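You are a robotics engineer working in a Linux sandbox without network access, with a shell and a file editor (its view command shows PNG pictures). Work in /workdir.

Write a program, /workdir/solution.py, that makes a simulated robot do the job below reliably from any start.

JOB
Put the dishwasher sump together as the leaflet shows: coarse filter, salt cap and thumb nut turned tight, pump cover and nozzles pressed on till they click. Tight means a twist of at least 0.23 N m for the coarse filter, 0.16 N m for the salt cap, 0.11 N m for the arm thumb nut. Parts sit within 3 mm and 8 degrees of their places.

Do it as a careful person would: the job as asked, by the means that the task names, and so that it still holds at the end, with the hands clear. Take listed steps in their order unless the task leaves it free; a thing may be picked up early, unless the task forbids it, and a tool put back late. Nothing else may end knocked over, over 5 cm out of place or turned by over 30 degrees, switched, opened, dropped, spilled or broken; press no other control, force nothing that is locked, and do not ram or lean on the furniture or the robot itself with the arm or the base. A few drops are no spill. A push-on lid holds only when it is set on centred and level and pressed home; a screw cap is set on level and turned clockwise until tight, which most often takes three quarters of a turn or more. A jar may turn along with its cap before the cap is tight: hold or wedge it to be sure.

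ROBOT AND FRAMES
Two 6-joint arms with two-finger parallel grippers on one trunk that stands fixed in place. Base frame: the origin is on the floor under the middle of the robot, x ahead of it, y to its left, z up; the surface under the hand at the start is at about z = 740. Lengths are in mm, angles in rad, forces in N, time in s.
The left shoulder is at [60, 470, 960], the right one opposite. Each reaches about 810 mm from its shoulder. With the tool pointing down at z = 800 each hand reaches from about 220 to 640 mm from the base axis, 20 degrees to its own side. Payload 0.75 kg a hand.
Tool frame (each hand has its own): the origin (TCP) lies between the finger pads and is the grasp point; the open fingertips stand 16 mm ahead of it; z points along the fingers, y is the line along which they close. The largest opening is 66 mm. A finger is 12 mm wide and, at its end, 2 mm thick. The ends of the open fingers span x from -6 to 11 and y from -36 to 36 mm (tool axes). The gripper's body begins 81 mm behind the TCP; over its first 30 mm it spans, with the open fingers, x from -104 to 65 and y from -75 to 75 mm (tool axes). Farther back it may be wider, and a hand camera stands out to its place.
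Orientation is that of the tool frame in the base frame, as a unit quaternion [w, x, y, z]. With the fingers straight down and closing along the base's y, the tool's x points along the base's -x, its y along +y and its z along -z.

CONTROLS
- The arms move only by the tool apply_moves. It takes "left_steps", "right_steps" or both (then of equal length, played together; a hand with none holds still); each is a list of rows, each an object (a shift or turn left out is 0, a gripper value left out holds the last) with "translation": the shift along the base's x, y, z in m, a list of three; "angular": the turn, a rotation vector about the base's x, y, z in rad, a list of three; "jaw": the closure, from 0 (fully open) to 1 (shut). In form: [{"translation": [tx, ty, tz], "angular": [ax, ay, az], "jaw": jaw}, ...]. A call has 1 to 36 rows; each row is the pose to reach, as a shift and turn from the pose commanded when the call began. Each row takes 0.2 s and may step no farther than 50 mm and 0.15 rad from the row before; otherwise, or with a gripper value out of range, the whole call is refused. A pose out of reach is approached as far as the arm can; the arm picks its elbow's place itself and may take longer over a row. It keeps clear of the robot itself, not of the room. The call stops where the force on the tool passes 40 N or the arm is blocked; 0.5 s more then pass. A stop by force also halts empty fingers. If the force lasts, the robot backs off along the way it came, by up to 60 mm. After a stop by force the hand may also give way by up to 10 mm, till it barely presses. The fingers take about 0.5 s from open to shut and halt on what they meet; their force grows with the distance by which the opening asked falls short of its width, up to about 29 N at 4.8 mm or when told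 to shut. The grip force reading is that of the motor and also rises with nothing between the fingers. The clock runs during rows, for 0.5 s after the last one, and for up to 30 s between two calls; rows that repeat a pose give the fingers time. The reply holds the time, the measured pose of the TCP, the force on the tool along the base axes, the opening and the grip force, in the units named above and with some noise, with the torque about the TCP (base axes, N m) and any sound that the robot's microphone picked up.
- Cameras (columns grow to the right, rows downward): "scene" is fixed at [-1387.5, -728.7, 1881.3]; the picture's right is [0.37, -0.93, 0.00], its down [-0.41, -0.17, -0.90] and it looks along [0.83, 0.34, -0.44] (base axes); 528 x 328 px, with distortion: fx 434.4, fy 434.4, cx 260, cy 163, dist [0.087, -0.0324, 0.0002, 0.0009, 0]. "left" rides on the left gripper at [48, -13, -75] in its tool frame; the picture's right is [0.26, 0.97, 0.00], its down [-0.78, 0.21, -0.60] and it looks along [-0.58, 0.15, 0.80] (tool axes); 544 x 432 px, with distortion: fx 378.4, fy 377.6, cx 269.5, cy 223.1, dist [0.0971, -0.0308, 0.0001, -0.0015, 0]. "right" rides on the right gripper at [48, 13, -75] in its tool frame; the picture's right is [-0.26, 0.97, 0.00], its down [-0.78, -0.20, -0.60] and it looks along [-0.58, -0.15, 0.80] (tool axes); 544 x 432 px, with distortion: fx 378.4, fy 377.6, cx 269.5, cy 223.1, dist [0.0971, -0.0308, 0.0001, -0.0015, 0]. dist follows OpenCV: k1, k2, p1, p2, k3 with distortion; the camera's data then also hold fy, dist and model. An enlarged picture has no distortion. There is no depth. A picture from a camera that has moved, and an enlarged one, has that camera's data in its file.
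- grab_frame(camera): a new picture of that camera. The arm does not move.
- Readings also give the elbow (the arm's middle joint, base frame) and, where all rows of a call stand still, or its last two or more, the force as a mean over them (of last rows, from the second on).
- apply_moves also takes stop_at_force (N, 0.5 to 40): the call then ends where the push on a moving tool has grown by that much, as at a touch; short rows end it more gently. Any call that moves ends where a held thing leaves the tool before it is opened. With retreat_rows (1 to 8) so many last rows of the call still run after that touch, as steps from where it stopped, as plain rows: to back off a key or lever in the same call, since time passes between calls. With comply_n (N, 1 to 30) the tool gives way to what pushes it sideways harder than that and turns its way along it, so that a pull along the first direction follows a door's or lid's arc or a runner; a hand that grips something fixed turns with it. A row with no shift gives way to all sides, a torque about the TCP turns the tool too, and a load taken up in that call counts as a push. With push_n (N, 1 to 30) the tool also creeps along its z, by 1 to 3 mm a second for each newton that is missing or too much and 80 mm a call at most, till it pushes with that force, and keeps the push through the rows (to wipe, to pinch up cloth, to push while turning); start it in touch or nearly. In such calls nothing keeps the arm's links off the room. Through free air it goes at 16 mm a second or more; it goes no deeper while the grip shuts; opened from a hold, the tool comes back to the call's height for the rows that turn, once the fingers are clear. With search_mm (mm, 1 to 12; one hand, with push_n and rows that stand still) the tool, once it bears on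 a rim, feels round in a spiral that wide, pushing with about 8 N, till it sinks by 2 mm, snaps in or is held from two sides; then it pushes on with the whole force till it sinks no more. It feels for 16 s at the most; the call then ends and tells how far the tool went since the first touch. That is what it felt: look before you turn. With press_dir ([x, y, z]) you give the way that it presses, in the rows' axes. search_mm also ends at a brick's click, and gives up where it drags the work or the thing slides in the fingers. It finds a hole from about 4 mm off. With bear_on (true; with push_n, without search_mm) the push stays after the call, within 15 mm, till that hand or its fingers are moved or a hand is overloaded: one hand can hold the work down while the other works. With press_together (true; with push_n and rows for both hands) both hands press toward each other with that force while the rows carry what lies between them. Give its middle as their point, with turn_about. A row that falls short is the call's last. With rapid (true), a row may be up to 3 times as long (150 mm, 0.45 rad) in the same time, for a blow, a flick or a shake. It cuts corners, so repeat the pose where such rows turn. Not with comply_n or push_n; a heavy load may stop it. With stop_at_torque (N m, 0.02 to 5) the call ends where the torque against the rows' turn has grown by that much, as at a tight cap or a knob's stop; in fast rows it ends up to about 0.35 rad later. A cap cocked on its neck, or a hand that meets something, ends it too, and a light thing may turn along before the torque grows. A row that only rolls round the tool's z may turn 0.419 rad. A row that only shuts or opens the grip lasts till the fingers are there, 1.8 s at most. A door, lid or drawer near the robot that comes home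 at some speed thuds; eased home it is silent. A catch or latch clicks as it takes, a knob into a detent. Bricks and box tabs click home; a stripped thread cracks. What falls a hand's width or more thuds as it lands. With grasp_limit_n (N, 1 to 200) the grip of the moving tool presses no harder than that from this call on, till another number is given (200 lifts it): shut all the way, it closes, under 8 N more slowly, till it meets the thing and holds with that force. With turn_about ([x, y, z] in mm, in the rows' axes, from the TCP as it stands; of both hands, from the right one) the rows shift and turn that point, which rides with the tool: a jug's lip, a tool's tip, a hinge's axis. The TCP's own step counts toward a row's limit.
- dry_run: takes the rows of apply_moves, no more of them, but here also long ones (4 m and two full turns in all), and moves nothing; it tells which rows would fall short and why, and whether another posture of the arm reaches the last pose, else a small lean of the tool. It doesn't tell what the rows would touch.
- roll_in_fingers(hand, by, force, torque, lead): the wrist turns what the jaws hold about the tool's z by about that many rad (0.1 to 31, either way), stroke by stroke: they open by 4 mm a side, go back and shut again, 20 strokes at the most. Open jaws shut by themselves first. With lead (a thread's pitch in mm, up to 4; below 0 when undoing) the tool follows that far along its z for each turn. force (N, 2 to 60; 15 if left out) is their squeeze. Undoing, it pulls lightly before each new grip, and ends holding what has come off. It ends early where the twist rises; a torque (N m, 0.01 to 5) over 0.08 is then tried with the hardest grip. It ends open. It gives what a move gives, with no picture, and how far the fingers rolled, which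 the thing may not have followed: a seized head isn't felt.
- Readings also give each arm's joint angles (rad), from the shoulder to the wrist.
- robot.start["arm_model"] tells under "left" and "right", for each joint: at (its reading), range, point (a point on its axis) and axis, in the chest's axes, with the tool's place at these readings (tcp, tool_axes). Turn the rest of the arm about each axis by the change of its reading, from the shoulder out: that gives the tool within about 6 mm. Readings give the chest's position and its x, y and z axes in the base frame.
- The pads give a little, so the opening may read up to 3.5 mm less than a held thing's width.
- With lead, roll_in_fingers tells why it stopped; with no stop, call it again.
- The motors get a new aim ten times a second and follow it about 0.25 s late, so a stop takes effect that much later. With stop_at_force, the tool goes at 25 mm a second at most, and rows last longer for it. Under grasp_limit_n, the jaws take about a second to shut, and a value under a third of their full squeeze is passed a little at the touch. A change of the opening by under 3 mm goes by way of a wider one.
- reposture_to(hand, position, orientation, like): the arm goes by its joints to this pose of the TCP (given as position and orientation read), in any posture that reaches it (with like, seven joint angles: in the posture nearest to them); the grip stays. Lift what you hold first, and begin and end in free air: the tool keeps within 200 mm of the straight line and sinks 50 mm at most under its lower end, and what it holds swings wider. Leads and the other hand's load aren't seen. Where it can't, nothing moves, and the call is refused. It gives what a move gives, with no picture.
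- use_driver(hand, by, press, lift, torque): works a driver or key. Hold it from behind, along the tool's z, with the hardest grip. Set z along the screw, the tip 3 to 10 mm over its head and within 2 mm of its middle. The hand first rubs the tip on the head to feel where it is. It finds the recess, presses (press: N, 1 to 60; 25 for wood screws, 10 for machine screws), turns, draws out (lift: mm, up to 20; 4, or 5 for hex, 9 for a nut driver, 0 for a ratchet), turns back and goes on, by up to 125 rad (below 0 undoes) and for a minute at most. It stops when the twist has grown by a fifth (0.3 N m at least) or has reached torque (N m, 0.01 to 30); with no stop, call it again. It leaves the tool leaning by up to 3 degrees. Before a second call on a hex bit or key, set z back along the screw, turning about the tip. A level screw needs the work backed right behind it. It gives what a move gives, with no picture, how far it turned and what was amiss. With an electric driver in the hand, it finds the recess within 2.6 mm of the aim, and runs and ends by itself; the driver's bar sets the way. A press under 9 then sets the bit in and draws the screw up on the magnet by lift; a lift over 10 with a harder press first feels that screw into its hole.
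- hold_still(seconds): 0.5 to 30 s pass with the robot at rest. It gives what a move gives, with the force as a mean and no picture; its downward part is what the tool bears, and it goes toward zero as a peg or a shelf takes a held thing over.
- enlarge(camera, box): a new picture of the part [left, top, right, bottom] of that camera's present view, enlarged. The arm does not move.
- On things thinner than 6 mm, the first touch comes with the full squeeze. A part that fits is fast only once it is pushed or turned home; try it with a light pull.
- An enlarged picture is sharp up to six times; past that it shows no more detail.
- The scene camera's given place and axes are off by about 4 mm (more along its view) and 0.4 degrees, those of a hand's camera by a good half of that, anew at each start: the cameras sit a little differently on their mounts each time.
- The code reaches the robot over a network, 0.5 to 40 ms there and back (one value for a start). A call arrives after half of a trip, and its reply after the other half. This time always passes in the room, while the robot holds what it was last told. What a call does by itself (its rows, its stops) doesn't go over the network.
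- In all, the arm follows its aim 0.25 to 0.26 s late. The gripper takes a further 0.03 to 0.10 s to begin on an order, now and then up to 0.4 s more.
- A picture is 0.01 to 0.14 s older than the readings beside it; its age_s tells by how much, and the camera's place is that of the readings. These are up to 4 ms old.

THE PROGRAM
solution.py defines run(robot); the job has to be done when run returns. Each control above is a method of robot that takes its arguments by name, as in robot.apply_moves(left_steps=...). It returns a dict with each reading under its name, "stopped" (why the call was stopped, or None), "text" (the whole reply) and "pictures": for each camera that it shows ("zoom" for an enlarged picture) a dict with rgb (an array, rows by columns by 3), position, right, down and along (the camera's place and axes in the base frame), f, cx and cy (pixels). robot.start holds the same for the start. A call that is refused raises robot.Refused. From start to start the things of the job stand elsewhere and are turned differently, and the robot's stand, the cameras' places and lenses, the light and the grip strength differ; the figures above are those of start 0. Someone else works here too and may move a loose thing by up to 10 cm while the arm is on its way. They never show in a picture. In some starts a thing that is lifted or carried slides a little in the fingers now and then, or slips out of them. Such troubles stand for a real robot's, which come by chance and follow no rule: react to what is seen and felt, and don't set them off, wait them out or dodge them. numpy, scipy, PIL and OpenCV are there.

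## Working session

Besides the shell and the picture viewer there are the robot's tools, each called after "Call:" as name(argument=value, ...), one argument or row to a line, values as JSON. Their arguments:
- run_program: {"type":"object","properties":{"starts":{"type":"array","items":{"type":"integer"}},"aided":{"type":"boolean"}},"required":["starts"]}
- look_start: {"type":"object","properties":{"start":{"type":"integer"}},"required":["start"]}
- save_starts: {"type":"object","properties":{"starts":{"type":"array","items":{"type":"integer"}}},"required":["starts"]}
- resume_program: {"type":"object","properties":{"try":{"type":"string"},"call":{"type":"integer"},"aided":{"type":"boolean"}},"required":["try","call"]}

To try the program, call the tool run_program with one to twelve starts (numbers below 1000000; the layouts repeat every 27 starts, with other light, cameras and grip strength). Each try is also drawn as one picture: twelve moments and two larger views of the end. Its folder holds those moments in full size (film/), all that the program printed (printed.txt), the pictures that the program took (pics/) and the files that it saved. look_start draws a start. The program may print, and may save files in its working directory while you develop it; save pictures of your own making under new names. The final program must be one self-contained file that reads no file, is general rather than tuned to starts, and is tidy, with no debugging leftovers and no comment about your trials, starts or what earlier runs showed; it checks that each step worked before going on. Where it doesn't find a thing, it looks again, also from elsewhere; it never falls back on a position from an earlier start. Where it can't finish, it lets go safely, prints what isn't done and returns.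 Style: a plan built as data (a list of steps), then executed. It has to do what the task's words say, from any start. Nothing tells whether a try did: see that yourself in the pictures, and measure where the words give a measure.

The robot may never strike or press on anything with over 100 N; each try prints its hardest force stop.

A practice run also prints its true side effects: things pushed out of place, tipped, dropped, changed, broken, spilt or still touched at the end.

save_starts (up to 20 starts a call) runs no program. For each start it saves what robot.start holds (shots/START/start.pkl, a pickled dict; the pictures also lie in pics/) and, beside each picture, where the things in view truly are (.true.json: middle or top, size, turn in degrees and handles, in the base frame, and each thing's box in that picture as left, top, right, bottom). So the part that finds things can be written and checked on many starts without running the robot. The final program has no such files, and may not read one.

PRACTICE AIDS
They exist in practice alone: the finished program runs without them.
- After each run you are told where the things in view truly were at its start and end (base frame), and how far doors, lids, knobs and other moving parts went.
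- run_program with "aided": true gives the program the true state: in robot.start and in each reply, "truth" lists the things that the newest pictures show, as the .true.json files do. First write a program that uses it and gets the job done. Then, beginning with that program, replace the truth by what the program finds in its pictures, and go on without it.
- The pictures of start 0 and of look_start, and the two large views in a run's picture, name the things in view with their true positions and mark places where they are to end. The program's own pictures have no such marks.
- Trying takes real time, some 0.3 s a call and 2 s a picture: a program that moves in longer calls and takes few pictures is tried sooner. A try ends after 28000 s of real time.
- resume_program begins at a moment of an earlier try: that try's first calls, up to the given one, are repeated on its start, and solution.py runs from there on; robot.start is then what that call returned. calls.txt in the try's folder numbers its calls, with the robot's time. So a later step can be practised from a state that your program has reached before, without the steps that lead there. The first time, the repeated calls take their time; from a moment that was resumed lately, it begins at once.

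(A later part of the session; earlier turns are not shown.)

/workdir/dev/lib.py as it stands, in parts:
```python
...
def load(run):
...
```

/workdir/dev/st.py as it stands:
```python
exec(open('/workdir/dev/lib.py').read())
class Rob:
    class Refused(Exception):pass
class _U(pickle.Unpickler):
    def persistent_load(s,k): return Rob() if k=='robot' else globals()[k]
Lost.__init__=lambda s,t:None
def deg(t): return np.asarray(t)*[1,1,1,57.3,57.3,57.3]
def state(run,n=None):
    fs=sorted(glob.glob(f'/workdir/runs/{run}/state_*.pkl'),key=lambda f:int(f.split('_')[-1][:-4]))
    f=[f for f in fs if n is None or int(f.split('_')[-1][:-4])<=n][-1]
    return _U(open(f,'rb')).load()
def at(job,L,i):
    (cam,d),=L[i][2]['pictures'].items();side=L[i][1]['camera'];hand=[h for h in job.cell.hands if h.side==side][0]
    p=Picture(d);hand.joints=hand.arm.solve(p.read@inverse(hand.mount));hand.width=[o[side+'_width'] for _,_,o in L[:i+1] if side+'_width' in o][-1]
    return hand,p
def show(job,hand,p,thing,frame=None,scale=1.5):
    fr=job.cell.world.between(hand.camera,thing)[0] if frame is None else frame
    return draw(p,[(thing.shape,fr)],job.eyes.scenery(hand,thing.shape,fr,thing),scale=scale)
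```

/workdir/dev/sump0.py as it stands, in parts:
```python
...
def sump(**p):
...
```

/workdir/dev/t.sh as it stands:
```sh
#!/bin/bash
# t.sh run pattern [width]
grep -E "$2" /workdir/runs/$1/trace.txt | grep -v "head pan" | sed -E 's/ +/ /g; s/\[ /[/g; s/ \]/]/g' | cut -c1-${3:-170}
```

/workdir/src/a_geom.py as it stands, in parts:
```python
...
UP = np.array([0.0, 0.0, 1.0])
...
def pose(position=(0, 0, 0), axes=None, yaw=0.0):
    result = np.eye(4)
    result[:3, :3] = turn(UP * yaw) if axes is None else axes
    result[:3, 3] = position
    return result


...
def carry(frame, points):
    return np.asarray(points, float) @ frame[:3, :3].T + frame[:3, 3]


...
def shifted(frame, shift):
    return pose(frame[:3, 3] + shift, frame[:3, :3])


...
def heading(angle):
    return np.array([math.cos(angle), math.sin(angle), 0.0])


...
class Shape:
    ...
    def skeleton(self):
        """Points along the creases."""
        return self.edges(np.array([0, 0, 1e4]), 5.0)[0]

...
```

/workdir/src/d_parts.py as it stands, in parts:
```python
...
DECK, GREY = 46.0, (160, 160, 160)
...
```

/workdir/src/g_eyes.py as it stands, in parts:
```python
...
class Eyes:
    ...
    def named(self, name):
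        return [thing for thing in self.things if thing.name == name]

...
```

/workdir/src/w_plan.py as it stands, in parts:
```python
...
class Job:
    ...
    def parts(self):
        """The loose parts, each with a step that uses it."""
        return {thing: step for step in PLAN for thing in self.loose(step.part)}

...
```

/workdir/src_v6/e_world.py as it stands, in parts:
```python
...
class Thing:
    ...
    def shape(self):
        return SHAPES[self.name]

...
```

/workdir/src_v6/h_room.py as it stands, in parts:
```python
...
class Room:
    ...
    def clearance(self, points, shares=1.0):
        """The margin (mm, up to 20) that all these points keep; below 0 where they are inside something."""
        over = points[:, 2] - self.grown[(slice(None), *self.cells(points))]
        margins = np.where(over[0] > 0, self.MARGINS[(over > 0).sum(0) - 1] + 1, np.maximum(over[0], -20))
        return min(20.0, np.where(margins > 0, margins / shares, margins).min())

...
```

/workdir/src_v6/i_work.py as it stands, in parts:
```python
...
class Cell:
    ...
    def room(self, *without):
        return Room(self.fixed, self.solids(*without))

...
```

Call:
run_program(
  starts=[231,236,241,226,221,223,224,225,228,232,233,234],
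  aided=true,
)

```text
start 231: the program ran to its end; ended at 812 s after 511 calls; force stops 0; side effects: none; picture: runs/035_start231/film.png
truly, at the start (base frame, mm): dishwasher sump middle [507.0, -77.0, 798.0], turned -92.0 degrees; sump seal middle [364.0, 150.0, 751.0], turned -62.0 degrees; flat screen middle [527.0, 156.0, 750.0], turned 93.0 degrees; fine filter middle [355.0, 51.0, 769.0], turned 13.0 degrees; pump impeller middle [294.0, -66.0, 753.0], turned -49.0 degrees; spray arm middle [647.0, -96.0, 750.0], turned 91.0 degrees; coarse filter middle [651.0, -278.0, 773.0], turned 118.0 degrees; pump cover middle [474.0, -290.0, 756.0], turned -55.0 degrees; salt cap middle [358.0, -303.0, 750.0], turned 84.0 degrees; arm thumb nut middle [353.0, -74.0, 749.0], turned 57.0 degrees; blue nozzle middle [397.0, -213.0, 747.0], turned 142.0 degrees; orange nozzle middle [385.0, -6.0, 749.0], turned 175.0 degrees; blue nozzle middle [536.0, -296.0, 747.0], turned -74.0 degrees; orange nozzle middle [289.0, 135.0, 749.0], turned -53.0 degrees; yellow baby bottle middle [400.0, -405.0, 796.0], turned -90.0 degrees; seal rest middle [364.0, 150.0, 744.0], turned -62.0 degrees
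truly, at the end (base frame, mm): dishwasher sump middle [505.0, -77.0, 798.0], turned -92.0 degrees; sump seal middle [499.0, -9.0, 788.0], turned -53.0 degrees; flat screen middle [507.0, -9.0, 800.0], turned -92.0 degrees; fine filter middle [499.0, -9.0, 779.0], turned 0.0 degrees; pump impeller middle [461.0, -86.0, 799.0], turned -61.0 degrees; spray arm middle [647.0, -96.0, 750.0], turned 91.0 degrees; coarse filter middle [499.0, -9.0, 795.0], turned -41.0 degrees; pump cover middle [461.0, -86.0, 802.0], turned -36.0 degrees; salt cap middle [471.0, -162.0, 798.0], turned 63.0 degrees; arm thumb nut middle [353.0, -74.0, 749.0], turned 57.0 degrees; blue nozzle middle [397.0, -213.0, 747.0], turned 142.0 degrees; orange nozzle middle [289.0, 135.0, 749.0], turned -53.0 degrees; yellow baby bottle middle [400.0, -405.0, 796.0], turned -90.0 degrees; upturned half bowl middle [460.0, 485.0, 793.0], turned -90.0 degrees; dip tube middle [395.0, 347.0, 774.0], turned -90.0 degrees; bottle teat middle [315.0, -400.0, 758.0], turned -90.0 degrees
Not done: spray arm, thumb nut, blue nozzle, blue nozzle, orange nozzle, orange nozzle (no hand can bring the spray arm to its place).
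calls 512 min 25 cpu 179 MB 257 troubles ['no hand can bring the spray arm to its place', 'no hand can bring the spray arm to its place', 'no hand can bring the spray arm to its place', 'no hand can bring the spray arm to its place', 'no hand can bring the spray arm to its place', 'no hand can bring the spray arm to its place']

start 236: the program ran to its end; ended at 1278 s after 657 calls; force stops 0; side effects: dw coarse on the floor; dw impeller on the floor; picture: runs/035_start236/film.png
truly, at the start (base frame, mm): dishwasher sump middle [636.0, -64.0, 798.0], turned -93.0 degrees; sump seal middle [468.0, 166.0, 751.0], turned -89.0 degrees; flat screen middle [657.0, 152.0, 750.0], turned 110.0 degrees; fine filter middle [385.0, 204.0, 769.0], turned -26.0 degrees; pump impeller middle [739.0, -356.0, 753.0], turned -86.0 degrees; bearing ring middle [677.0, -222.0, 744.0], turned -160.0 degrees; spray arm middle [410.0, -55.0, 750.0], turned -90.0 degrees; coarse filter middle [671.0, -322.0, 773.0], turned 88.0 degrees; pump cover middle [544.0, -286.0, 756.0], turned -65.0 degrees; salt cap middle [422.0, -297.0, 750.0], turned 66.0 degrees; arm thumb nut middle [345.0, -58.0, 749.0], turned -43.0 degrees; blue nozzle middle [503.0, -131.0, 747.0], turned 179.0 degrees; orange nozzle middle [485.0, 106.0, 749.0], turned 28.0 degrees; blue nozzle middle [457.0, -35.0, 747.0], turned -96.0 degrees; orange nozzle middle [516.0, -203.0, 749.0], turned -147.0 degrees; seal rest middle [468.0, 166.0, 744.0], turned -89.0 degrees
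truly, at the end (base frame, mm): dishwasher sump middle [600.0, -46.0, 798.0], turned -94.0 degrees; sump seal middle [597.0, 23.0, 788.0], turned 157.0 degrees; flat screen middle [657.0, 152.0, 750.0], turned 110.0 degrees; fine filter middle [385.0, 204.0, 769.0], turned -26.0 degrees; spray arm middle [410.0, -55.0, 750.0], turned -90.0 degrees; pump cover middle [544.0, -286.0, 756.0], turned -65.0 degrees; salt cap middle [422.0, -297.0, 750.0], turned 66.0 degrees; arm thumb nut middle [345.0, -58.0, 749.0], turned -43.0 degrees; blue nozzle middle [503.0, -131.0, 747.0], turned 179.0 degrees; orange nozzle middle [485.0, 106.0, 749.0], turned 28.0 degrees; blue nozzle middle [457.0, -35.0, 747.0], turned -96.0 degrees; orange nozzle middle [516.0, -203.0, 749.0], turned -147.0 degrees; outlet pipe middle [410.0, 305.0, 777.0], turned -90.0 degrees; yellow baby bottle middle [500.0, -405.0, 796.0], turned -90.0 degrees; bottle teat middle [415.0, -400.0, 758.0], turned -90.0 degrees; bottle teat middle [415.0, -468.0, 758.0], turned -90.0 degrees
Not done: impeller, flat screen, pump cover, fine filter, salt cap, bearing ring, coarse filter, spray arm, thumb nut, blue nozzle, blue nozzle, orange nozzle, orange nozzle (the impeller is not to be found).
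calls 658 min 33 cpu 213 MB 253 troubles ['the impeller is not where it was', 'the impeller is not to be found', 'the impeller is not to be found', 'the impeller is not to be found', 'the impeller is not to be found', 'the impeller is not to be found']

start 241: the program ran to its end; ended at 2014 s after 1402 calls; force stops 0; side effects: none; picture: runs/035_start241/film.png
truly, at the start (base frame, mm): dishwasher sump middle [510.0, -9.0, 798.0], turned -79.0 degrees; sump seal middle [402.0, 217.0, 751.0], turned -86.0 degrees; flat screen middle [555.0, 206.0, 750.0], turned 115.0 degrees; fine filter middle [317.0, 204.0, 769.0], turned 76.0 degrees; pump impeller middle [374.0, -259.0, 753.0], turned -95.0 degrees; bearing ring middle [262.0, -354.0, 744.0], turned -110.0 degrees; spray arm middle [295.0, 5.0, 750.0], turned -86.0 degrees; coarse filter middle [601.0, -242.0, 773.0], turned 18.0 degrees; pump cover middle [288.0, -196.0, 756.0], turned 168.0 degrees; salt cap middle [491.0, -278.0, 750.0], turned -90.0 degrees; arm thumb nut middle [403.0, -189.0, 749.0], turned 94.0 degrees; blue nozzle middle [381.0, 23.0, 747.0], turned -65.0 degrees; orange nozzle middle [637.0, 96.0, 749.0], turned -88.0 degrees; blue nozzle middle [646.0, 44.0, 747.0], turned -45.0 degrees; orange nozzle middle [648.0, -62.0, 749.0], turned 141.0 degrees; seal rest middle [402.0, 217.0, 744.0], turned -86.0 degrees
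truly, at the end (base frame, mm): dishwasher sump middle [480.0, 25.0, 798.0], turned -78.0 degrees; flat screen middle [466.0, 92.0, 800.0], turned -78.0 degrees; spray arm middle [515.0, 23.0, 842.0], turned -78.0 degrees; coarse filter middle [458.0, 90.0, 795.0], turned -124.0 degrees; pump cover middle [439.0, 7.0, 802.0], turned 170.0 degrees; salt cap middle [466.0, -65.0, 798.0], turned -76.0 degrees; arm thumb nut middle [515.0, 23.0, 855.0], turned 124.0 degrees; blue nozzle middle [503.0, 82.0, 854.0], turned -121.0 degrees; orange nozzle middle [536.0, -81.0, 855.0], turned -125.0 degrees; blue nozzle middle [527.0, -36.0, 854.0], turned 59.0 degrees; orange nozzle middle [494.0, 127.0, 855.0], turned 5.0 degrees; yellow baby bottle middle [400.0, -355.0, 796.0], turned -90.0 degrees; outlet pipe middle [310.0, 355.0, 777.0], turned -90.0 degrees; dip tube middle [395.0, 397.0, 774.0], turned -90.0 degrees; bottle teat middle [315.0, -418.0, 758.0], turned -90.0 degrees; bottle teat middle [315.0, -486.0, 758.0], turned -90.0 degrees
The sump is put together.
calls 1403 min 65 cpu 324 MB 272 troubles ['the salt cap is not where it was', 'the blue nozzle has tipped in the fingers', 'the orange nozzle has tipped in the fingers']

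start 226: the program ran to its end; ended at 1492 s after 1062 calls; force stops 0; side effects: none; picture: runs/035_start226/film.png
truly, at the start (base frame, mm): dishwasher sump middle [525.0, -165.0, 798.0], turned -90.0 degrees; sump seal middle [402.0, 69.0, 751.0], turned -93.0 degrees; flat screen middle [576.0, 55.0, 750.0], turned 105.0 degrees; fine filter middle [279.0, 110.0, 769.0], turned 27.0 degrees; pump impeller middle [408.0, -162.0, 753.0], turned 130.0 degrees; bearing ring middle [419.0, -222.0, 744.0], turned 178.0 degrees; spray arm middle [290.0, -112.0, 750.0], turned -86.0 degrees; coarse filter middle [604.0, -404.0, 773.0], turned -12.0 degrees; pump cover middle [438.0, -399.0, 756.0], turned -56.0 degrees; salt cap middle [327.0, -349.0, 750.0], turned 73.0 degrees; arm thumb nut middle [529.0, -339.0, 749.0], turned 150.0 degrees; orange nozzle middle [638.0, -146.0, 749.0], turned -14.0 degrees; blue nozzle middle [393.0, -331.0, 747.0], turned 13.0 degrees; orange nozzle middle [456.0, -325.0, 749.0], turned 171.0 degrees; seal rest middle [402.0, 69.0, 744.0], turned -93.0 degrees; trap cup middle [393.0, 167.0, 764.0], turned -90.0 degrees
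truly, at the end (base frame, mm): dishwasher sump middle [522.0, -165.0, 798.0], turned -89.0 degrees; flat screen middle [521.0, -98.0, 800.0], turned -89.0 degrees; bearing ring middle [556.0, -174.0, 828.0], turned -161.0 degrees; spray arm middle [556.0, -175.0, 842.0], turned -90.0 degrees; pump cover middle [478.0, -176.0, 802.0], turned -36.0 degrees; salt cap middle [491.0, -252.0, 798.0], turned 74.0 degrees; blue nozzle middle [557.0, -235.0, 853.0], turned 126.0 degrees; orange nozzle middle [556.0, -69.0, 855.0], turned 23.0 degrees; blue nozzle middle [556.0, -115.0, 853.0], turned 25.0 degrees; orange nozzle middle [557.0, -281.0, 855.0], turned 129.0 degrees; yellow baby bottle middle [400.0, -505.0, 796.0], turned -90.0 degrees; upturned half bowl middle [460.0, 385.0, 793.0], turned -90.0 degrees; bottle teat middle [315.0, -500.0, 758.0], turned -90.0 degrees; green baby bottle middle [485.0, -505.0, 796.0], turned -90.0 degrees; flanged seal middle [360.0, 520.0, 748.0], turned -90.0 degrees; bottle teat middle [315.0, -568.0, 758.0], turned -90.0 degrees
The sump is put together.
calls 1063 min 48 cpu 197 MB 263 troubles ['the flat screen is not where it was']

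start 221: the program ran to its end; ended at 1785 s after 1190 calls; force stops 0; side effects: none; picture: runs/035_start221/film.png
truly, at the start (base frame, mm): dishwasher sump middle [526.0, 73.0, 798.0], turned -174.0 degrees; sump seal middle [420.0, 224.0, 751.0], turned -87.0 degrees; flat screen middle [563.0, 230.0, 750.0], turned 94.0 degrees; fine filter middle [283.0, 282.0, 769.0], turned -170.0 degrees; pump impeller middle [448.0, -142.0, 753.0], turned 52.0 degrees; bearing ring middle [294.0, -98.0, 744.0], turned -70.0 degrees; spray arm middle [324.0, 62.0, 750.0], turned -98.0 degrees; coarse filter middle [273.0, -192.0, 773.0], turned 74.0 degrees; pump cover middle [623.0, -119.0, 756.0], turned 111.0 degrees; salt cap middle [413.0, -215.0, 750.0], turned -172.0 degrees; arm thumb nut middle [508.0, -155.0, 749.0], turned 173.0 degrees; blue nozzle middle [469.0, -77.0, 747.0], turned 55.0 degrees; orange nozzle middle [480.0, -225.0, 749.0], turned 138.0 degrees; blue nozzle middle [352.0, 299.0, 747.0], turned -172.0 degrees; orange nozzle middle [566.0, -248.0, 749.0], turned -164.0 degrees; yellow baby bottle middle [400.0, -305.0, 796.0], turned -90.0 degrees
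truly, at the end (base frame, mm): dishwasher sump middle [522.0, 76.0, 798.0], turned -178.0 degrees; flat screen middle [590.0, 78.0, 800.0], turned -178.0 degrees; fine filter middle [590.0, 86.0, 779.0], turned 33.0 degrees; spray arm middle [514.0, 41.0, 842.0], turned 3.0 degrees; coarse filter middle [590.0, 86.0, 795.0], turned -78.0 degrees; pump cover middle [511.0, 119.0, 802.0], turned 113.0 degrees; arm thumb nut middle [514.0, 41.0, 855.0], turned -118.0 degrees; blue nozzle middle [574.0, 44.0, 853.0], turned 114.0 degrees; orange nozzle middle [620.0, 46.0, 855.0], turned -69.0 degrees; blue nozzle middle [454.0, 38.0, 853.0], turned 168.0 degrees; outlet pipe middle [310.0, 405.0, 777.0], turned -90.0 degrees; dip tube middle [395.0, 447.0, 774.0], turned -90.0 degrees; trap cup middle [393.0, 367.0, 764.0], turned -90.0 degrees; yellow baby bottle middle [400.0, -305.0, 796.0], turned -90.0 degrees; bottle teat middle [315.0, -436.0, 758.0], turned -90.0 degrees; bottle teat middle [315.0, -368.0, 758.0], turned -90.0 degrees
The sump is put together.
calls 1191 min 53 cpu 222 MB 267 troubles []

start 223: the program ran to its end; ended at 2092 s after 1535 calls; force stops 0; side effects: none; picture: runs/035_start223/film.png
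truly, at the start (base frame, mm): dishwasher sump middle [532.0, 83.0, 798.0], turned -96.0 degrees; sump seal middle [402.0, 296.0, 751.0], turned -74.0 degrees; flat screen middle [564.0, 273.0, 750.0], turned -87.0 degrees; fine filter middle [309.0, 368.0, 769.0], turned 157.0 degrees; pump impeller middle [395.0, -84.0, 753.0], turned -96.0 degrees; bearing ring middle [320.0, -71.0, 744.0], turned 74.0 degrees; spray arm middle [280.0, 196.0, 750.0], turned -79.0 degrees; coarse filter middle [662.0, -181.0, 773.0], turned 68.0 degrees; pump cover middle [398.0, -182.0, 756.0], turned -155.0 degrees; salt cap middle [383.0, 56.0, 750.0], turned -139.0 degrees; arm thumb nut middle [380.0, -20.0, 749.0], turned -53.0 degrees; blue nozzle middle [404.0, 216.0, 747.0], turned -77.0 degrees; orange nozzle middle [476.0, -79.0, 749.0], turned -148.0 degrees; blue nozzle middle [568.0, -97.0, 747.0], turned -88.0 degrees; orange nozzle middle [301.0, -183.0, 749.0], turned -68.0 degrees; yellow baby bottle middle [400.0, -255.0, 796.0], turned -90.0 degrees
truly, at the end (base frame, mm): dishwasher sump middle [527.0, 88.0, 798.0], turned -97.0 degrees; flat screen middle [536.0, 155.0, 800.0], turned -97.0 degrees; fine filter middle [528.0, 156.0, 779.0], turned 140.0 degrees; spray arm middle [560.0, 74.0, 842.0], turned 82.0 degrees; coarse filter middle [528.0, 156.0, 795.0], turned -43.0 degrees; pump cover middle [483.0, 83.0, 802.0], turned 2.0 degrees; salt cap middle [486.0, 6.0, 798.0], turned -135.0 degrees; arm thumb nut middle [560.0, 74.0, 855.0], turned -21.0 degrees; blue nozzle middle [552.0, 15.0, 855.0], turned 135.0 degrees; orange nozzle middle [546.0, -31.0, 856.0], turned 11.0 degrees; blue nozzle middle [568.0, 134.0, 855.0], turned -49.0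 degrees; orange nozzle middle [575.0, 180.0, 855.0], turned -9.0 degrees; outlet pipe middle [310.0, 455.0, 777.0], turned -90.0 degrees; trap cup middle [393.0, 417.0, 764.0], turned -90.0 degrees; dip tube middle [395.0, 497.0, 774.0], turned -90.0 degrees; bottle teat middle [315.0, -386.0, 758.0], turned -90.0 degrees
The sump is put together.
calls 1536 min 71 cpu 264 MB 268 troubles ['the orange nozzle has tipped in the fingers', 'the orange nozzle has tipped in the fingers', 'the orange nozzle has tipped in the fingers', 'the orange nozzle has tipped in the fingers']

start 224: the program ran to its end; ended at 1645 s after 1124 calls; force stops 0; side effects: none; picture: runs/035_start224/film.png
truly, at the start (base frame, mm): dishwasher sump middle [522.0, -43.0, 798.0], turned -89.0 degrees; sump seal middle [437.0, 169.0, 751.0], turned -79.0 degrees; flat screen middle [610.0, 156.0, 750.0], turned -106.0 degrees; fine filter middle [317.0, 178.0, 769.0], turned -120.0 degrees; pump impeller middle [383.0, -24.0, 753.0], turned 120.0 degrees; bearing ring middle [622.0, -239.0, 744.0], turned -51.0 degrees; spray arm middle [283.0, -46.0, 750.0], turned -94.0 degrees; coarse filter middle [604.0, -321.0, 773.0], turned -150.0 degrees; pump cover middle [367.0, -195.0, 756.0], turned -133.0 degrees; salt cap middle [323.0, -286.0, 750.0], turned 66.0 degrees; arm thumb nut middle [439.0, -302.0, 749.0], turned -45.0 degrees; blue nozzle middle [404.0, 55.0, 747.0], turned -133.0 degrees; orange nozzle middle [662.0, -118.0, 749.0], turned 140.0 degrees; orange nozzle middle [541.0, -269.0, 749.0], turned -84.0 degrees; seal rest middle [437.0, 169.0, 744.0], turned -79.0 degrees; trap cup middle [393.0, 267.0, 764.0], turned -90.0 degrees
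truly, at the end (base frame, mm): dishwasher sump middle [512.0, -52.0, 798.0], turned -93.0 degrees; flat screen middle [515.0, 16.0, 800.0], turned -92.0 degrees; bearing ring middle [546.0, -64.0, 828.0], turned -13.0 degrees; spray arm middle [546.0, -64.0, 842.0], turned -89.0 degrees; coarse filter middle [508.0, 16.0, 795.0], turned 99.0 degrees; pump cover middle [468.0, -60.0, 802.0], turned -135.0 degrees; salt cap middle [476.0, -137.0, 798.0], turned 74.0 degrees; arm thumb nut middle [546.0, -64.0, 855.0], turned 152.0 degrees; orange nozzle middle [545.0, 42.0, 855.0], turned 162.0 degrees; blue nozzle middle [545.0, -4.0, 853.0], turned 94.0 degrees; orange nozzle middle [547.0, -169.0, 855.0], turned -85.0 degrees; yellow baby bottle middle [400.0, -405.0, 796.0], turned -90.0 degrees; dip tube middle [395.0, 347.0, 774.0], turned -90.0 degrees; outlet pipe middle [310.0, 305.0, 777.0], turned -90.0 degrees; upturned half bowl middle [460.0, 485.0, 793.0], turned -90.0 degrees; bottle teat middle [315.0, -400.0, 758.0], turned -90.0 degrees
The sump is put together.
calls 1125 min 52 cpu 199 MB 262 troubles []

start 225: the program ran to its end; ended at 1610 s after 1145 calls; force stops 0; side effects: none; picture: runs/035_start225/film.png
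truly, at the start (base frame, mm): dishwasher sump middle [525.0, 85.0, 798.0], turned -90.0 degrees; sump seal middle [418.0, 256.0, 751.0], turned -87.0 degrees; flat screen middle [575.0, 314.0, 750.0], turned -98.0 degrees; fine filter middle [325.0, 313.0, 769.0], turned -151.0 degrees; pump impeller middle [389.0, 154.0, 753.0], turned 25.0 degrees; bearing ring middle [282.0, -113.0, 744.0], turned 142.0 degrees; spray arm middle [310.0, 95.0, 750.0], turned -90.0 degrees; coarse filter middle [580.0, -135.0, 773.0], turned 96.0 degrees; pump cover middle [380.0, 21.0, 756.0], turned -105.0 degrees; salt cap middle [474.0, -136.0, 750.0], turned 163.0 degrees; arm thumb nut middle [370.0, -147.0, 749.0], turned 121.0 degrees; orange nozzle middle [345.0, -98.0, 749.0], turned 79.0 degrees; blue nozzle middle [524.0, -62.0, 747.0], turned 98.0 degrees; orange nozzle middle [401.0, 81.0, 749.0], turned -20.0 degrees; yellow baby bottle middle [400.0, -255.0, 796.0], turned -90.0 degrees; seal rest middle [418.0, 256.0, 744.0], turned -87.0 degrees
truly, at the end (base frame, mm): dishwasher sump middle [506.0, 100.0, 798.0], turned -88.0 degrees; flat screen middle [504.0, 168.0, 800.0], turned -88.0 degrees; spray arm middle [540.0, 92.0, 842.0], turned -88.0 degrees; coarse filter middle [495.0, 167.0, 795.0], turned -32.0 degrees; pump cover middle [463.0, 88.0, 802.0], turned -93.0 degrees; salt cap middle [478.0, 13.0, 798.0], turned 155.0 degrees; arm thumb nut middle [541.0, 91.0, 855.0], turned 106.0 degrees; blue nozzle middle [538.0, 152.0, 853.0], turned 5.0 degrees; orange nozzle middle [544.0, -14.0, 855.0], turned 73.0 degrees; blue nozzle middle [542.0, 32.0, 853.0], turned 113.0 degrees; orange nozzle middle [536.0, 197.0, 855.0], turned -59.0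 degrees; trap cup middle [393.0, 417.0, 764.0], turned -90.0 degrees; dip tube middle [395.0, 497.0, 774.0], turned -90.0 degrees; vent insert middle [315.0, -475.0, 749.0], turned -90.0 degrees; pink collar middle [410.0, -455.0, 749.0], turned -90.0 degrees; yellow baby bottle middle [400.0, -255.0, 796.0], turned -90.0 degrees
The sump is put together.
calls 1146 min 52 cpu 199 MB 252 troubles []

start 228: the program ran to its end; ended at 1939 s after 1335 calls; force stops 0; side effects: none; picture: runs/035_start228/film.png
truly, at the start (base frame, mm): dishwasher sump middle [575.0, 85.0, 798.0], turned -90.0 degrees; sump seal middle [417.0, 319.0, 751.0], turned -63.0 degrees; flat screen middle [634.0, 285.0, 750.0], turned -75.0 degrees; fine filter middle [440.0, 40.0, 769.0], turned -25.0 degrees; pump impeller middle [557.0, -101.0, 753.0], turned -85.0 degrees; bearing ring middle [324.0, -76.0, 744.0], turned -175.0 degrees; spray arm middle [369.0, 126.0, 750.0], turned -92.0 degrees; coarse filter middle [648.0, -165.0, 773.0], turned 75.0 degrees; pump cover middle [530.0, -172.0, 756.0], turned 179.0 degrees; salt cap middle [445.0, -130.0, 750.0], turned -90.0 degrees; arm thumb nut middle [305.0, 86.0, 749.0], turned -79.0 degrees; blue nozzle middle [412.0, -42.0, 747.0], turned 143.0 degrees; orange nozzle middle [675.0, 181.0, 749.0], turned -166.0 degrees; blue nozzle middle [503.0, -106.0, 747.0], turned 161.0 degrees; orange nozzle middle [359.0, -198.0, 749.0], turned -72.0 degrees; seal rest middle [417.0, 319.0, 744.0], turned -63.0 degrees
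truly, at the end (base frame, mm): dishwasher sump middle [557.0, 93.0, 798.0], turned -96.0 degrees; flat screen middle [565.0, 160.0, 800.0], turned -95.0 degrees; fine filter middle [557.0, 161.0, 779.0], turned -10.0 degrees; spray arm middle [590.0, 79.0, 842.0], turned 82.0 degrees; coarse filter middle [557.0, 161.0, 795.0], turned -35.0 degrees; pump cover middle [512.0, 87.0, 802.0], turned -168.0 degrees; salt cap middle [516.0, 10.0, 798.0], turned -76.0 degrees; arm thumb nut middle [590.0, 79.0, 855.0], turned -28.0 degrees; blue nozzle middle [582.0, 20.0, 853.0], turned 167.0 degrees; blue nozzle middle [598.0, 139.0, 853.0], turned -140.0 degrees; orange nozzle middle [604.0, 184.0, 855.0], turned -70.0 degrees; outlet pipe middle [360.0, 455.0, 777.0], turned -90.0 degrees; trap cup middle [443.0, 417.0, 764.0], turned -90.0 degrees; bottle teat middle [365.0, -386.0, 758.0], turned -90.0 degrees; dip tube middle [445.0, 497.0, 774.0], turned -90.0 degrees; vent insert middle [365.0, -475.0, 749.0], turned -90.0 degrees
The sump is put together.
calls 1336 min 61 cpu 298 MB 291 troubles []

start 232: the program ran to its end; ended at 1275 s after 719 calls; force stops 3, the hardest at 44 N; side effects: none; picture: runs/035_start232/film.png
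truly, at the start (base frame, mm): dishwasher sump middle [612.0, -102.0, 798.0], turned 96.0 degrees; sump seal middle [506.0, 109.0, 751.0], turned -82.0 degrees; flat screen middle [633.0, 96.0, 750.0], turned -91.0 degrees; fine filter middle [331.0, 156.0, 769.0], turned -4.0 degrees; pump impeller middle [468.0, -106.0, 753.0], turned -135.0 degrees; bearing ring middle [485.0, -309.0, 744.0], turned 78.0 degrees; spray arm middle [394.0, -87.0, 750.0], turned -95.0 degrees; coarse filter middle [710.0, -381.0, 773.0], turned -21.0 degrees; pump cover middle [568.0, -320.0, 756.0], turned 142.0 degrees; salt cap middle [384.0, -312.0, 750.0], turned -80.0 degrees; arm thumb nut middle [367.0, -387.0, 749.0], turned 145.0 degrees; blue nozzle middle [428.0, 112.0, 747.0], turned 168.0 degrees; orange nozzle middle [650.0, -333.0, 749.0], turned 68.0 degrees; blue nozzle middle [470.0, 26.0, 747.0], turned 144.0 degrees; orange nozzle middle [640.0, -380.0, 749.0], turned -80.0 degrees; trap cup middle [443.0, 217.0, 764.0], turned -90.0 degrees
truly, at the end (base frame, mm): dishwasher sump middle [581.0, -103.0, 798.0], turned 93.0 degrees; flat screen middle [586.0, -171.0, 800.0], turned 93.0 degrees; fine filter middle [594.0, -170.0, 779.0], turned -41.0 degrees; bearing ring middle [485.0, -309.0, 744.0], turned 78.0 degrees; spray arm middle [394.0, -87.0, 750.0], turned -95.0 degrees; coarse filter middle [710.0, -381.0, 773.0], turned -21.0 degrees; pump cover middle [624.0, -91.0, 802.0], turned 155.0 degrees; salt cap middle [608.0, -15.0, 805.0], turned -18.0 degrees; arm thumb nut middle [367.0, -387.0, 749.0], turned 145.0 degrees; orange nozzle middle [650.0, -333.0, 749.0], turned 68.0 degrees; blue nozzle middle [470.0, 26.0, 747.0], turned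 144.0 degrees; orange nozzle middle [640.0, -380.0, 749.0], turned -80.0 degrees; yellow baby bottle middle [450.0, -455.0, 796.0], turned -90.0 degrees; bottle teat middle [365.0, -450.0, 758.0], turned -90.0 degrees; upturned half bowl middle [517.0, 435.0, 793.0], turned -90.0 degrees; bottle teat middle [365.0, -518.0, 758.0], turned -90.0 degrees
Not done: salt cap, bearing ring, coarse filter, spray arm, thumb nut, blue nozzle, blue nozzle, orange nozzle, orange nozzle (the salt cap is not to be found).
calls 720 min 38 cpu 248 MB 304 troubles ['the fingers did not get down round the salt cap', 'the salt cap is not where it was', 'the left arm was stopped: stopped in row 13 (left hand): the force on the tool passed its limit at 44 N (the readings are from after the stop); the commanded pose is now the measured one', 'the salt cap is not to be found', 'the left arm was stopped: stopped in row 13 (left hand): the force on the tool passed its limit at 40 N (the readings are from after the stop); the commanded pose is now the measured one', 'the salt cap is not to be found']

start 233: the program ran to its end; ended at 1770 s after 1255 calls; force stops 0; side effects: none; picture: runs/035_start233/film.png
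truly, at the start (base frame, mm): dishwasher sump middle [554.0, 114.0, 798.0], turned -88.0 degrees; sump seal middle [398.0, 258.0, 751.0], turned -94.0 degrees; flat screen middle [553.0, 321.0, 750.0], turned -95.0 degrees; fine filter middle [318.0, 295.0, 769.0], turned -158.0 degrees; pump impeller middle [558.0, -167.0, 753.0], turned 152.0 degrees; bearing ring middle [381.0, 94.0, 744.0], turned 59.0 degrees; spray arm middle [299.0, 92.0, 750.0], turned -95.0 degrees; coarse filter middle [386.0, -31.0, 773.0], turned 1.0 degrees; pump cover middle [713.0, -147.0, 756.0], turned -68.0 degrees; salt cap middle [424.0, -142.0, 750.0], turned -114.0 degrees; arm thumb nut middle [442.0, 101.0, 749.0], turned 168.0 degrees; blue nozzle middle [373.0, 30.0, 747.0], turned 41.0 degrees; orange nozzle middle [320.0, -185.0, 749.0], turned 144.0 degrees; blue nozzle middle [500.0, -107.0, 747.0], turned 63.0 degrees; orange nozzle middle [289.0, 368.0, 749.0], turned -41.0 degrees; yellow baby bottle middle [400.0, -255.0, 796.0], turned -90.0 degrees
truly, at the end (base frame, mm): dishwasher sump middle [540.0, 126.0, 798.0], turned -88.0 degrees; flat screen middle [538.0, 193.0, 800.0], turned -88.0 degrees; fine filter middle [530.0, 194.0, 779.0], turned -154.0 degrees; spray arm middle [574.0, 117.0, 842.0], turned -90.0 degrees; coarse filter middle [530.0, 194.0, 795.0], turned -155.0 degrees; pump cover middle [497.0, 114.0, 802.0], turned -17.0 degrees; salt cap middle [512.0, 39.0, 798.0], turned 113.0 degrees; arm thumb nut middle [575.0, 117.0, 855.0], turned 136.0 degrees; blue nozzle middle [574.0, 177.0, 853.0], turned 72.0 degrees; orange nozzle middle [575.0, 12.0, 855.0], turned 164.0 degrees; blue nozzle middle [575.0, 58.0, 853.0], turned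 90.0 degrees; orange nozzle middle [574.0, 223.0, 855.0], turned -50.0 degrees; outlet pipe middle [310.0, 455.0, 777.0], turned -90.0 degrees; trap cup middle [393.0, 417.0, 764.0], turned -90.0 degrees; dip tube middle [395.0, 497.0, 774.0], turned -90.0 degrees; bottle teat middle [315.0, -386.0, 758.0], turned -90.0 degrees
The sump is put together.
calls 1256 min 55 cpu 220 MB 259 troubles ['the fingers did not get down round the thumb nut', 'the fingers did not get down round the thumb nut', 'the blue nozzle has tipped in the fingers']

start 234: the program ran to its end; ended at 1856 s after 1269 calls; force stops 0; side effects: none; picture: runs/035_start234/film.png
truly, at the start (base frame, mm): dishwasher sump middle [537.0, -46.0, 798.0], turned 79.0 degrees; sump seal middle [402.0, 167.0, 751.0], turned -99.0 degrees; flat screen middle [539.0, 151.0, 750.0], turned -92.0 degrees; fine filter middle [383.0, 17.0, 769.0], turned -120.0 degrees; pump impeller middle [587.0, -232.0, 753.0], turned -66.0 degrees; bearing ring middle [357.0, -323.0, 744.0], turned -21.0 degrees; spray arm middle [310.0, -55.0, 750.0], turned -90.0 degrees; coarse filter middle [771.0, -320.0, 773.0], turned -66.0 degrees; pump cover middle [666.0, -252.0, 756.0], turned 174.0 degrees; salt cap middle [398.0, -248.0, 750.0], turned 111.0 degrees; arm thumb nut middle [252.0, -88.0, 749.0], turned -40.0 degrees; orange nozzle middle [509.0, 223.0, 749.0], turned -7.0 degrees; blue nozzle middle [294.0, 251.0, 747.0], turned -143.0 degrees; orange nozzle middle [492.0, -225.0, 749.0], turned 158.0 degrees; seal rest middle [402.0, 167.0, 744.0], turned -99.0 degrees; trap cup middle [393.0, 267.0, 764.0], turned -90.0 degrees
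truly, at the end (base frame, mm): dishwasher sump middle [529.0, -44.0, 798.0], turned 80.0 degrees; flat screen middle [517.0, -110.0, 800.0], turned 79.0 degrees; bearing ring middle [498.0, -27.0, 828.0], turned 148.0 degrees; spray arm middle [498.0, -27.0, 842.0], turned -100.0 degrees; coarse filter middle [525.0, -112.0, 795.0], turned -35.0 degrees; pump cover middle [574.0, -42.0, 802.0], turned -136.0 degrees; salt cap middle [576.0, 35.0, 798.0], turned 150.0 degrees; arm thumb nut middle [497.0, -28.0, 855.0], turned -72.0 degrees; orange nozzle middle [517.0, 77.0, 855.0], turned -154.0 degrees; blue nozzle middle [508.0, 32.0, 854.0], turned 61.0 degrees; orange nozzle middle [479.0, -131.0, 855.0], turned 155.0 degrees; yellow baby bottle middle [400.0, -405.0, 796.0], turned -90.0 degrees; upturned half bowl middle [460.0, 485.0, 793.0], turned -90.0 degrees; dip tube middle [395.0, 347.0, 774.0], turned -90.0 degrees; outlet pipe middle [310.0, 305.0, 777.0], turned -90.0 degrees; bottle teat middle [315.0, -400.0, 758.0], turned -90.0 degrees
The sump is put together.
calls 1270 min 55 cpu 228 MB 264 troubles ['the flat screen is not where it was', 'the orange nozzle has tipped in the fingers']
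```

```bash
cd /workdir; dev/t.sh 035_start236 "prospect|route|room|drag|TROUBLE|KEEP|STOPP|TEXT|shut|held|obstacles" 150 | head -30; echo; dev/t.sh 035_start231 "prospect|route|room|drag|TROUBLE|STOPP|TEXT" 150 | head -16
```

```text
[95] obstacles [(416, -538, 18, 0), (416, -470, 18, 0), (416, -468, 18, 0), (416, -536, 18, 3), (416, -468, 18, 3), (416, -402, 18, 3), (498, 266, 32,
[95] prospect now -145.54 gain 119.15 shift [-32.04 18.5 0.]
[102] shut hand right thing sump width 43.50 expected 43 miss [-0.23 0.53 0.25]
[103] drag miss [-15.18 18.46 -0.] F [18.7 4.1 -6.2] lag [2.21 -3.11 -0.07 0.2 0.15 -0.62]
[104] drag miss [-13.32 17.38 -0.] F [14.4 0.2 -6.2] lag [2.31 -3. -0.16 0.57 -0.04 -1.14]
[105] drag miss [-12.2 17.19 -0.] F [18.9 1.5 -4.1] lag [2.59 -2.91 -0.33 0.54 -0.08 -1.08]
[106] drag miss [-8.42 14.07 -0.] F [8.1 -7. 1.2] lag [2.54 -2.79 -0.42 0.39 -0.45 -0.98]
[107] drag miss [-2.34 6.53 -0.] F [1.9 -6.7 -8.] lag [2. -2.66 -0.65 0.58 -0.38 -1.47]
[108] drag miss [5.43 -1.35 -0.] F [-7.5 -14.1 -8.2] lag [1.42 -2.34 -0.95 0.2 -0.91 -1.62]
[113] KEEP seal
[113] route seal left merit -25.17 tilt,way,yaw [33. 80. -20.] None
[123] shut hand left thing seal width 58.20 expected 61 miss [0.19 -0.62 1.66]
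[125] held thing seal change [-0.77 0.02 -0.32 0.11 0.25 0.]
[143] KEEP impeller
[143] room thing impeller other coarse filter now -90.19
[143] route coarse filter right merit -27.31 tilt,way,yaw [24. -120. 170.] [325. -180.]
[152] shut hand right thing coarse filter width 50.60 expected 51.20 miss [0.04 0.55 -0.44]
[154] held thing coarse filter change [0.01 0.01 -0.21 0.15 0.12 0.66]
[163] TEXT heard: thud
[164] route impeller right merit -47.17 tilt,way,yaw [57. -30. 160.] [295. 90.]
[172] shut hand right thing impeller width 11.80 expected 12.60 miss [0.29 0.08 1.16]
[174] held thing impeller change [-0.04 -0.04 -0.6 0.02 0.48 -0.]
[183] TEXT heard: thud
[184] route impeller right merit -7.56 tilt,way,yaw [24. -90. 230.] None
[186] TROUBLE what the impeller is not where it was
[280] TROUBLE what the impeller is not to be found
[374] TROUBLE what the impeller is not to be found
[468] TROUBLE what the impeller is not to be found
[562] TROUBLE what the impeller is not to be found
[656] TROUBLE what the impeller is not to be found

[94] prospect now -92.36 gain 0 shift None
[94] route seal left merit -16.58 tilt,way,yaw [24. -60. 100.] None
[123] route impeller right merit -0.20 tilt,way,yaw [0. 60. 80.] None
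[154] route flat screen left merit -26.75 tilt,way,yaw [0. 180. 0.] [490. 150.]
[174] route flat screen left merit -18.89 tilt,way,yaw [36. 69.95 0.] None
[202] route pump cover right merit -0.24 tilt,way,yaw [0. 30. 110.] None
[228] route fine filter right merit -7.22 tilt,way,yaw [21. 60. 80.] None
[258] route salt cap right merit -0.54 tilt,way,yaw [0. 60. 70.] None
[397] route bearing ring right merit -5.32 tilt,way,yaw [15. 50. 80.] None
[427] route coarse filter right merit -7.36 tilt,way,yaw [24. -100. 240.] None
[510] route spray arm right merit -131.68 tilt,way,yaw [45. -25.78 0.] [370. 45.]
[510] TROUBLE what no hand can bring the spray arm to its place
[510] route spray arm right merit -131.68 tilt,way,yaw [45. -25.78 0.] [370. 45.]
[510] TROUBLE what no hand can bring the spray arm to its place
[510] route spray arm right merit -131.68 tilt,way,yaw [45. -25.78 0.] [370. 45.]
[510] TROUBLE what no hand can bring the spray arm to its place
```

View /workdir/runs/035_start236/film.png

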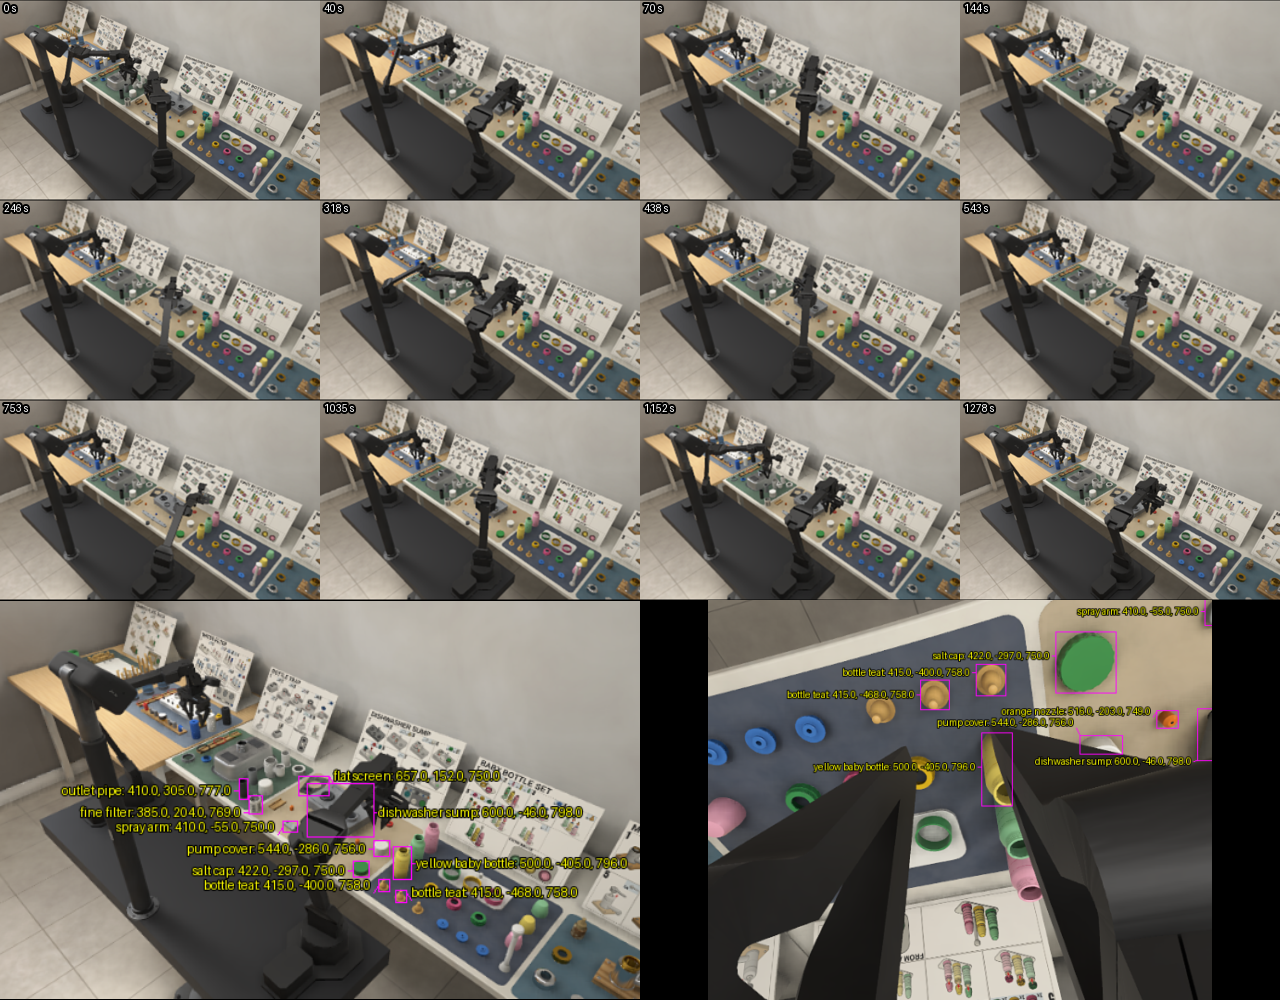

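```bash
cd /workdir && cat > /tmp/d4.py <<'E'
exec(open('/workdir/dev/st.py').read())
job,k=state('035_start231',94);sump,=job.eyes.named('sump');start=sump.pose();room=job.cell.room(sump)
print(start[:3,3],[(m,r,h) for m,r,h in job.finder.obstacles if math.dist(m,start[:2,3])<260])
rim = sump.shape.skeleton[abs(sump.shape.skeleton[:, 2] - DECK) < 0.1] * (1, 1, 0) + 3 * UP
for a in (180,150,210,120):print(a,[round(room.clearance(carry(shifted(start,d*heading(math.radians(a))),rim))) for d in range(2,40,5)])
print([(t.name,t.pose()[:2,3].round()) for t in job.parts() if math.dist(t.pose()[:2,3],start[:2,3])<190])
E
python3 /tmp/d4.py | sed 's/array//g'; dev/t.sh 035_start232 "prospect|route|room|drag|TROUBLE|KEEP salt|STOPP|TEXT|stroke|entered thing salt" 140 | tail -32
```

```text
[510.17 -76.02 739.02] []
180 [5, 5, 5, 5, 5, 5, 5, 5]
150 [5, 5, 5, 5, 5, 5, 5, 5]
210 [5, 5, 5, 5, 5, 5, -11, -13]
120 [5, 5, 5, 5, 5, 5, 5, 5]
[('spray arm', ([650., -94.])), ('thumb nut', ([355., -74.])), ('blue nozzle', ([ 401., -212.])), ('orange nozzle', ([387.,  -5.]))]
[99] prospect now -18.18 gain 18.18 shift [-37. 0. 0.]
[107] drag miss [-7.99 9.92 -0.] F [20.7 5.5 -5.] lag [1.19 -2.95 0.33 0.57 0.17 -1.86]
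[108] drag miss [-6.33 10.25 -0.] F [15.9 1.4 -5.2] lag [1.51 -2.71 -0.13 0.63 0.47 -1.58]
[109] drag miss [-5.13 10.02 -0.] F [14.4 -1.2 -5.8] lag [1.82 -2.73 -0.07 0.56 0.16 -1.42]
[110] drag miss [-4.75 9.89 -0.] F [19. -1.2 -2.9] lag [2.17 -2.66 -0.2 0.58 0.21 -0.98]
[115] route seal left merit -17.95 tilt,way,yaw [3. -30. -30.] [310. -15.]
[135] route seal right merit -10.48 tilt,way,yaw [12. 90. -150.] None
[227] route impeller right merit -14.49 tilt,way,yaw [30. 40. -70.] None
[268] route flat screen left merit -21.45 tilt,way,yaw [48. 69.95 0.] [325. -15.]
[290] route flat screen right merit -1.80 tilt,way,yaw [0. -101.46 0.] None
[321] route pump cover right merit -21.29 tilt,way,yaw [27. 20. -80.] None
[361] route fine filter right merit -11.22 tilt,way,yaw [33. 70. -130.] None
[393] KEEP salt cap
[393] route salt cap right merit -22.57 tilt,way,yaw [36. -130. 70.] None
[419] entered thing salt cap entered True entry 5.40 clicked False off [-0.28 -0.24 -0.25 -0.34 0.08 -0.09]
[419] stroke hand right thing salt cap height 56.35
[421] STOPPED stopped in row 1 (right hand): the force on the tool passed its limit at 40 N (the readings are from after the stop); the comm
[430] TROUBLE what the fingers did not get down round the salt cap
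[436] stroke hand left thing salt cap height 60.06
[449] stroke hand left thing salt cap height 59.55
[463] stroke hand left thing salt cap height 59.32
[478] TROUBLE what the salt cap is not where it was
[504] STOPPED stopped in row 13 (left hand): the force on the tool passed its limit at 44 N (the readings are from after the stop); the comm
[505] TROUBLE what the left arm was stopped: stopped in row 13 (left hand): the force on the tool passed its limit at 44 N (the readings are
[601] TROUBLE what the salt cap is not to be found
[621] STOPPED stopped in row 13 (left hand): the force on the tool passed its limit at 40 N (the readings are from after the stop); the comm
[622] TROUBLE what the left arm was stopped: stopped in row 13 (left hand): the force on the tool passed its limit at 40 N (the readings are
[718] TROUBLE what the salt cap is not to be found
```

```bash
cd /workdir && dev/t.sh 035_start232 "^\[(41[2-9]|42[0-9]|43[0-9])\]" 135 | grep -v "spray arm" | head -50; python3 - <<'E'
exec(open('/workdir/dev/lib.py').read())
L=load('035_start232')
for i in (418,419,420,421,422,423,424):
    n,k,o=L[i];print(i,n,len(k.get('right_steps',[])),o.get('right_position'),o.get('right_joint angles'),o.get('right_wrist_force'),o.get('right_width'),[np.round(np.r_[np.array(s['translation'])*1000,s['angular']],2).tolist() for s in k.get('right_steps',[])][:2])
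E
```

```text
[412] enter over 8.03 behind 0.00 force [3.4 2.9 2.] miss [0.03 -0.06]
[413] enter over 5.58 behind 0.04 force [-17. -13.8 1.4] miss [-0.38 0.72]
[414] enter over 3.64 behind 0.61 force [-16.8 -12.8 1.] miss [0.81 -0.08]
[415] enter over 2.04 behind 1.51 force [-11. -9.5 2.] miss [-0.31 0.37]
[416] enter over -0.43 behind 1.54 force [-14.2 -13. 0.6] miss [-0.05 0.32]
[416] sink over 2.47 behind 0.00 force [-14.2 -13. 0.6] aside [0. 0.]
[417] sink over 1.08 behind 2.11 force [2.5 2.4 5.] aside [-0.01 0.28]
[418] sink over 0.77 behind 5.30 force [-5.3 -3.9 7.8] aside [0.26 0.42]
[419] sink over 0.75 behind 8.78 force [-19.7 -17.3 10.5] aside [0.3 0.43]
[419] entered thing salt cap entered True entry 5.40 clicked False off [-0.28 -0.24 -0.25 -0.34 0.08 -0.09]
[419] stroke hand right thing salt cap height 56.35
[420] turn angle 4.30 felt 0.00
[421] STOPPED stopped in row 1 (right hand): the force on the tool passed its limit at 40 N (the readings are from after the stop); the
[426] sight right sump True 0.46 28 f 378 sur 9 [593. -114.71 0.11 0.1 -0.03 88.26]
[426] sight right salt cap False 0.10 266 f 378 sur 0 [86. -32. 59.76 0. 0. 62.5]
[426] truth dishwasher sump [585.0, -109.0, 798.0] [740.0, 857.0] 91.00 0
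[426] truth salt cap [615.0, -22.0, 806.0] [796.0, 815.0] 71.00 0
[427] travel right 843.07 miss [-0.11 0.08 1.74]
[428] lower miss [1.75 1.28 -18.39]
[429] lower miss [-0.89 0.17 -12.84]
[430] lower miss [-0.96 -1.86 -9.44]
[430] TROUBLE what the fingers did not get down round the salt cap
[431] travel right 861.37 miss [1.14 -0.14 1.62]
[432] travel left 841.65 miss [-1.04 0.27 0.91]
[432] lower miss [1.05 -0.32 -21.87]
[433] lower miss [0.18 0.83 -9.38]
[434] lower miss [0.03 0.27 -2.91]
[435] lower miss [0.23 -0.28 1.8]
[436] shut hand left thing salt cap width 54.80 expected 56.40 miss [0.23 -0.28 1.8]
[436] stroke hand left thing salt cap height 60.06
[437] turn angle 6.45 felt -0.06
[438] turn angle 12.89 felt -0.01
[439] turn angle 19.34 felt 0.07
418 apply_moves 3 [623.2, -27.1, 820.7] [0.693, 1.187, 0.0, 0.504, -0.127, 0.82, 0.269] [-5.3, -3.9, 7.8] 56.1 [[0.07, 0.03, -3.5, 0.01, 0.01, -0.02], [0.07, 0.03, -3.5, 0.0, 0.0, -0.0]]
419 apply_moves 3 [623.1, -27.1, 820.7] [0.693, 1.185, 0.0, 0.51, -0.131, 0.815, 0.272] [-19.7, -17.3, 10.5] 56.1 [[0.07, 0.03, -3.5, 0.01, 0.01, -0.02], [0.07, 0.03, -3.5, 0.0, 0.0, -0.0]]
420 apply_moves 1 [621.9, -26.8, 821.2] [0.705, 1.204, 0.0, 0.468, -0.18, 0.857, 0.365] [-19.1, -18.9, -3.8] 56.1 [[-2.69, 0.97, 3.27, -0.0, 0.01, -0.08]]
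421 apply_moves 1 [615.3, -24.0, 821.1] [0.726, 1.206, 0.0, 0.459, -0.232, 0.89, 0.471] [5.9, 6.5, -4.6] 56.1 [[-0.45, 0.48, -0.41, 0.0, 0.0, -0.07]]
422 reposture_to 0 [613.6, -23.8, 820.5] [0.728, 1.204, 0.0, 0.461, -0.227, 0.895, 0.463] [-2.7, -2.4, -4.7] 56.1 []
423 apply_moves 2 [611.2, -23.7, 823.8] [0.728, 1.201, 0.0, 0.452, -0.213, 0.918, 0.457] [-18.0, -16.5, -5.7] 55.9 [[-1.68, 0.29, -0.65, -0.0, 0.01, 0.01], [-1.68, 0.29, -0.65, -0.0, 0.01, 0.01]]
424 apply_moves 3 [614.2, -23.2, 825.6] [0.728, 1.203, 0.0, 0.447, -0.223, 0.908, 0.461] [5.1, 5.5, 0.7] 65.9 [[0.0, 0.0, 0.0, 0.0, 0.0, 0.0], [0.0, 0.0, 0.0, 0.0, 0.0, 0.0]]
```

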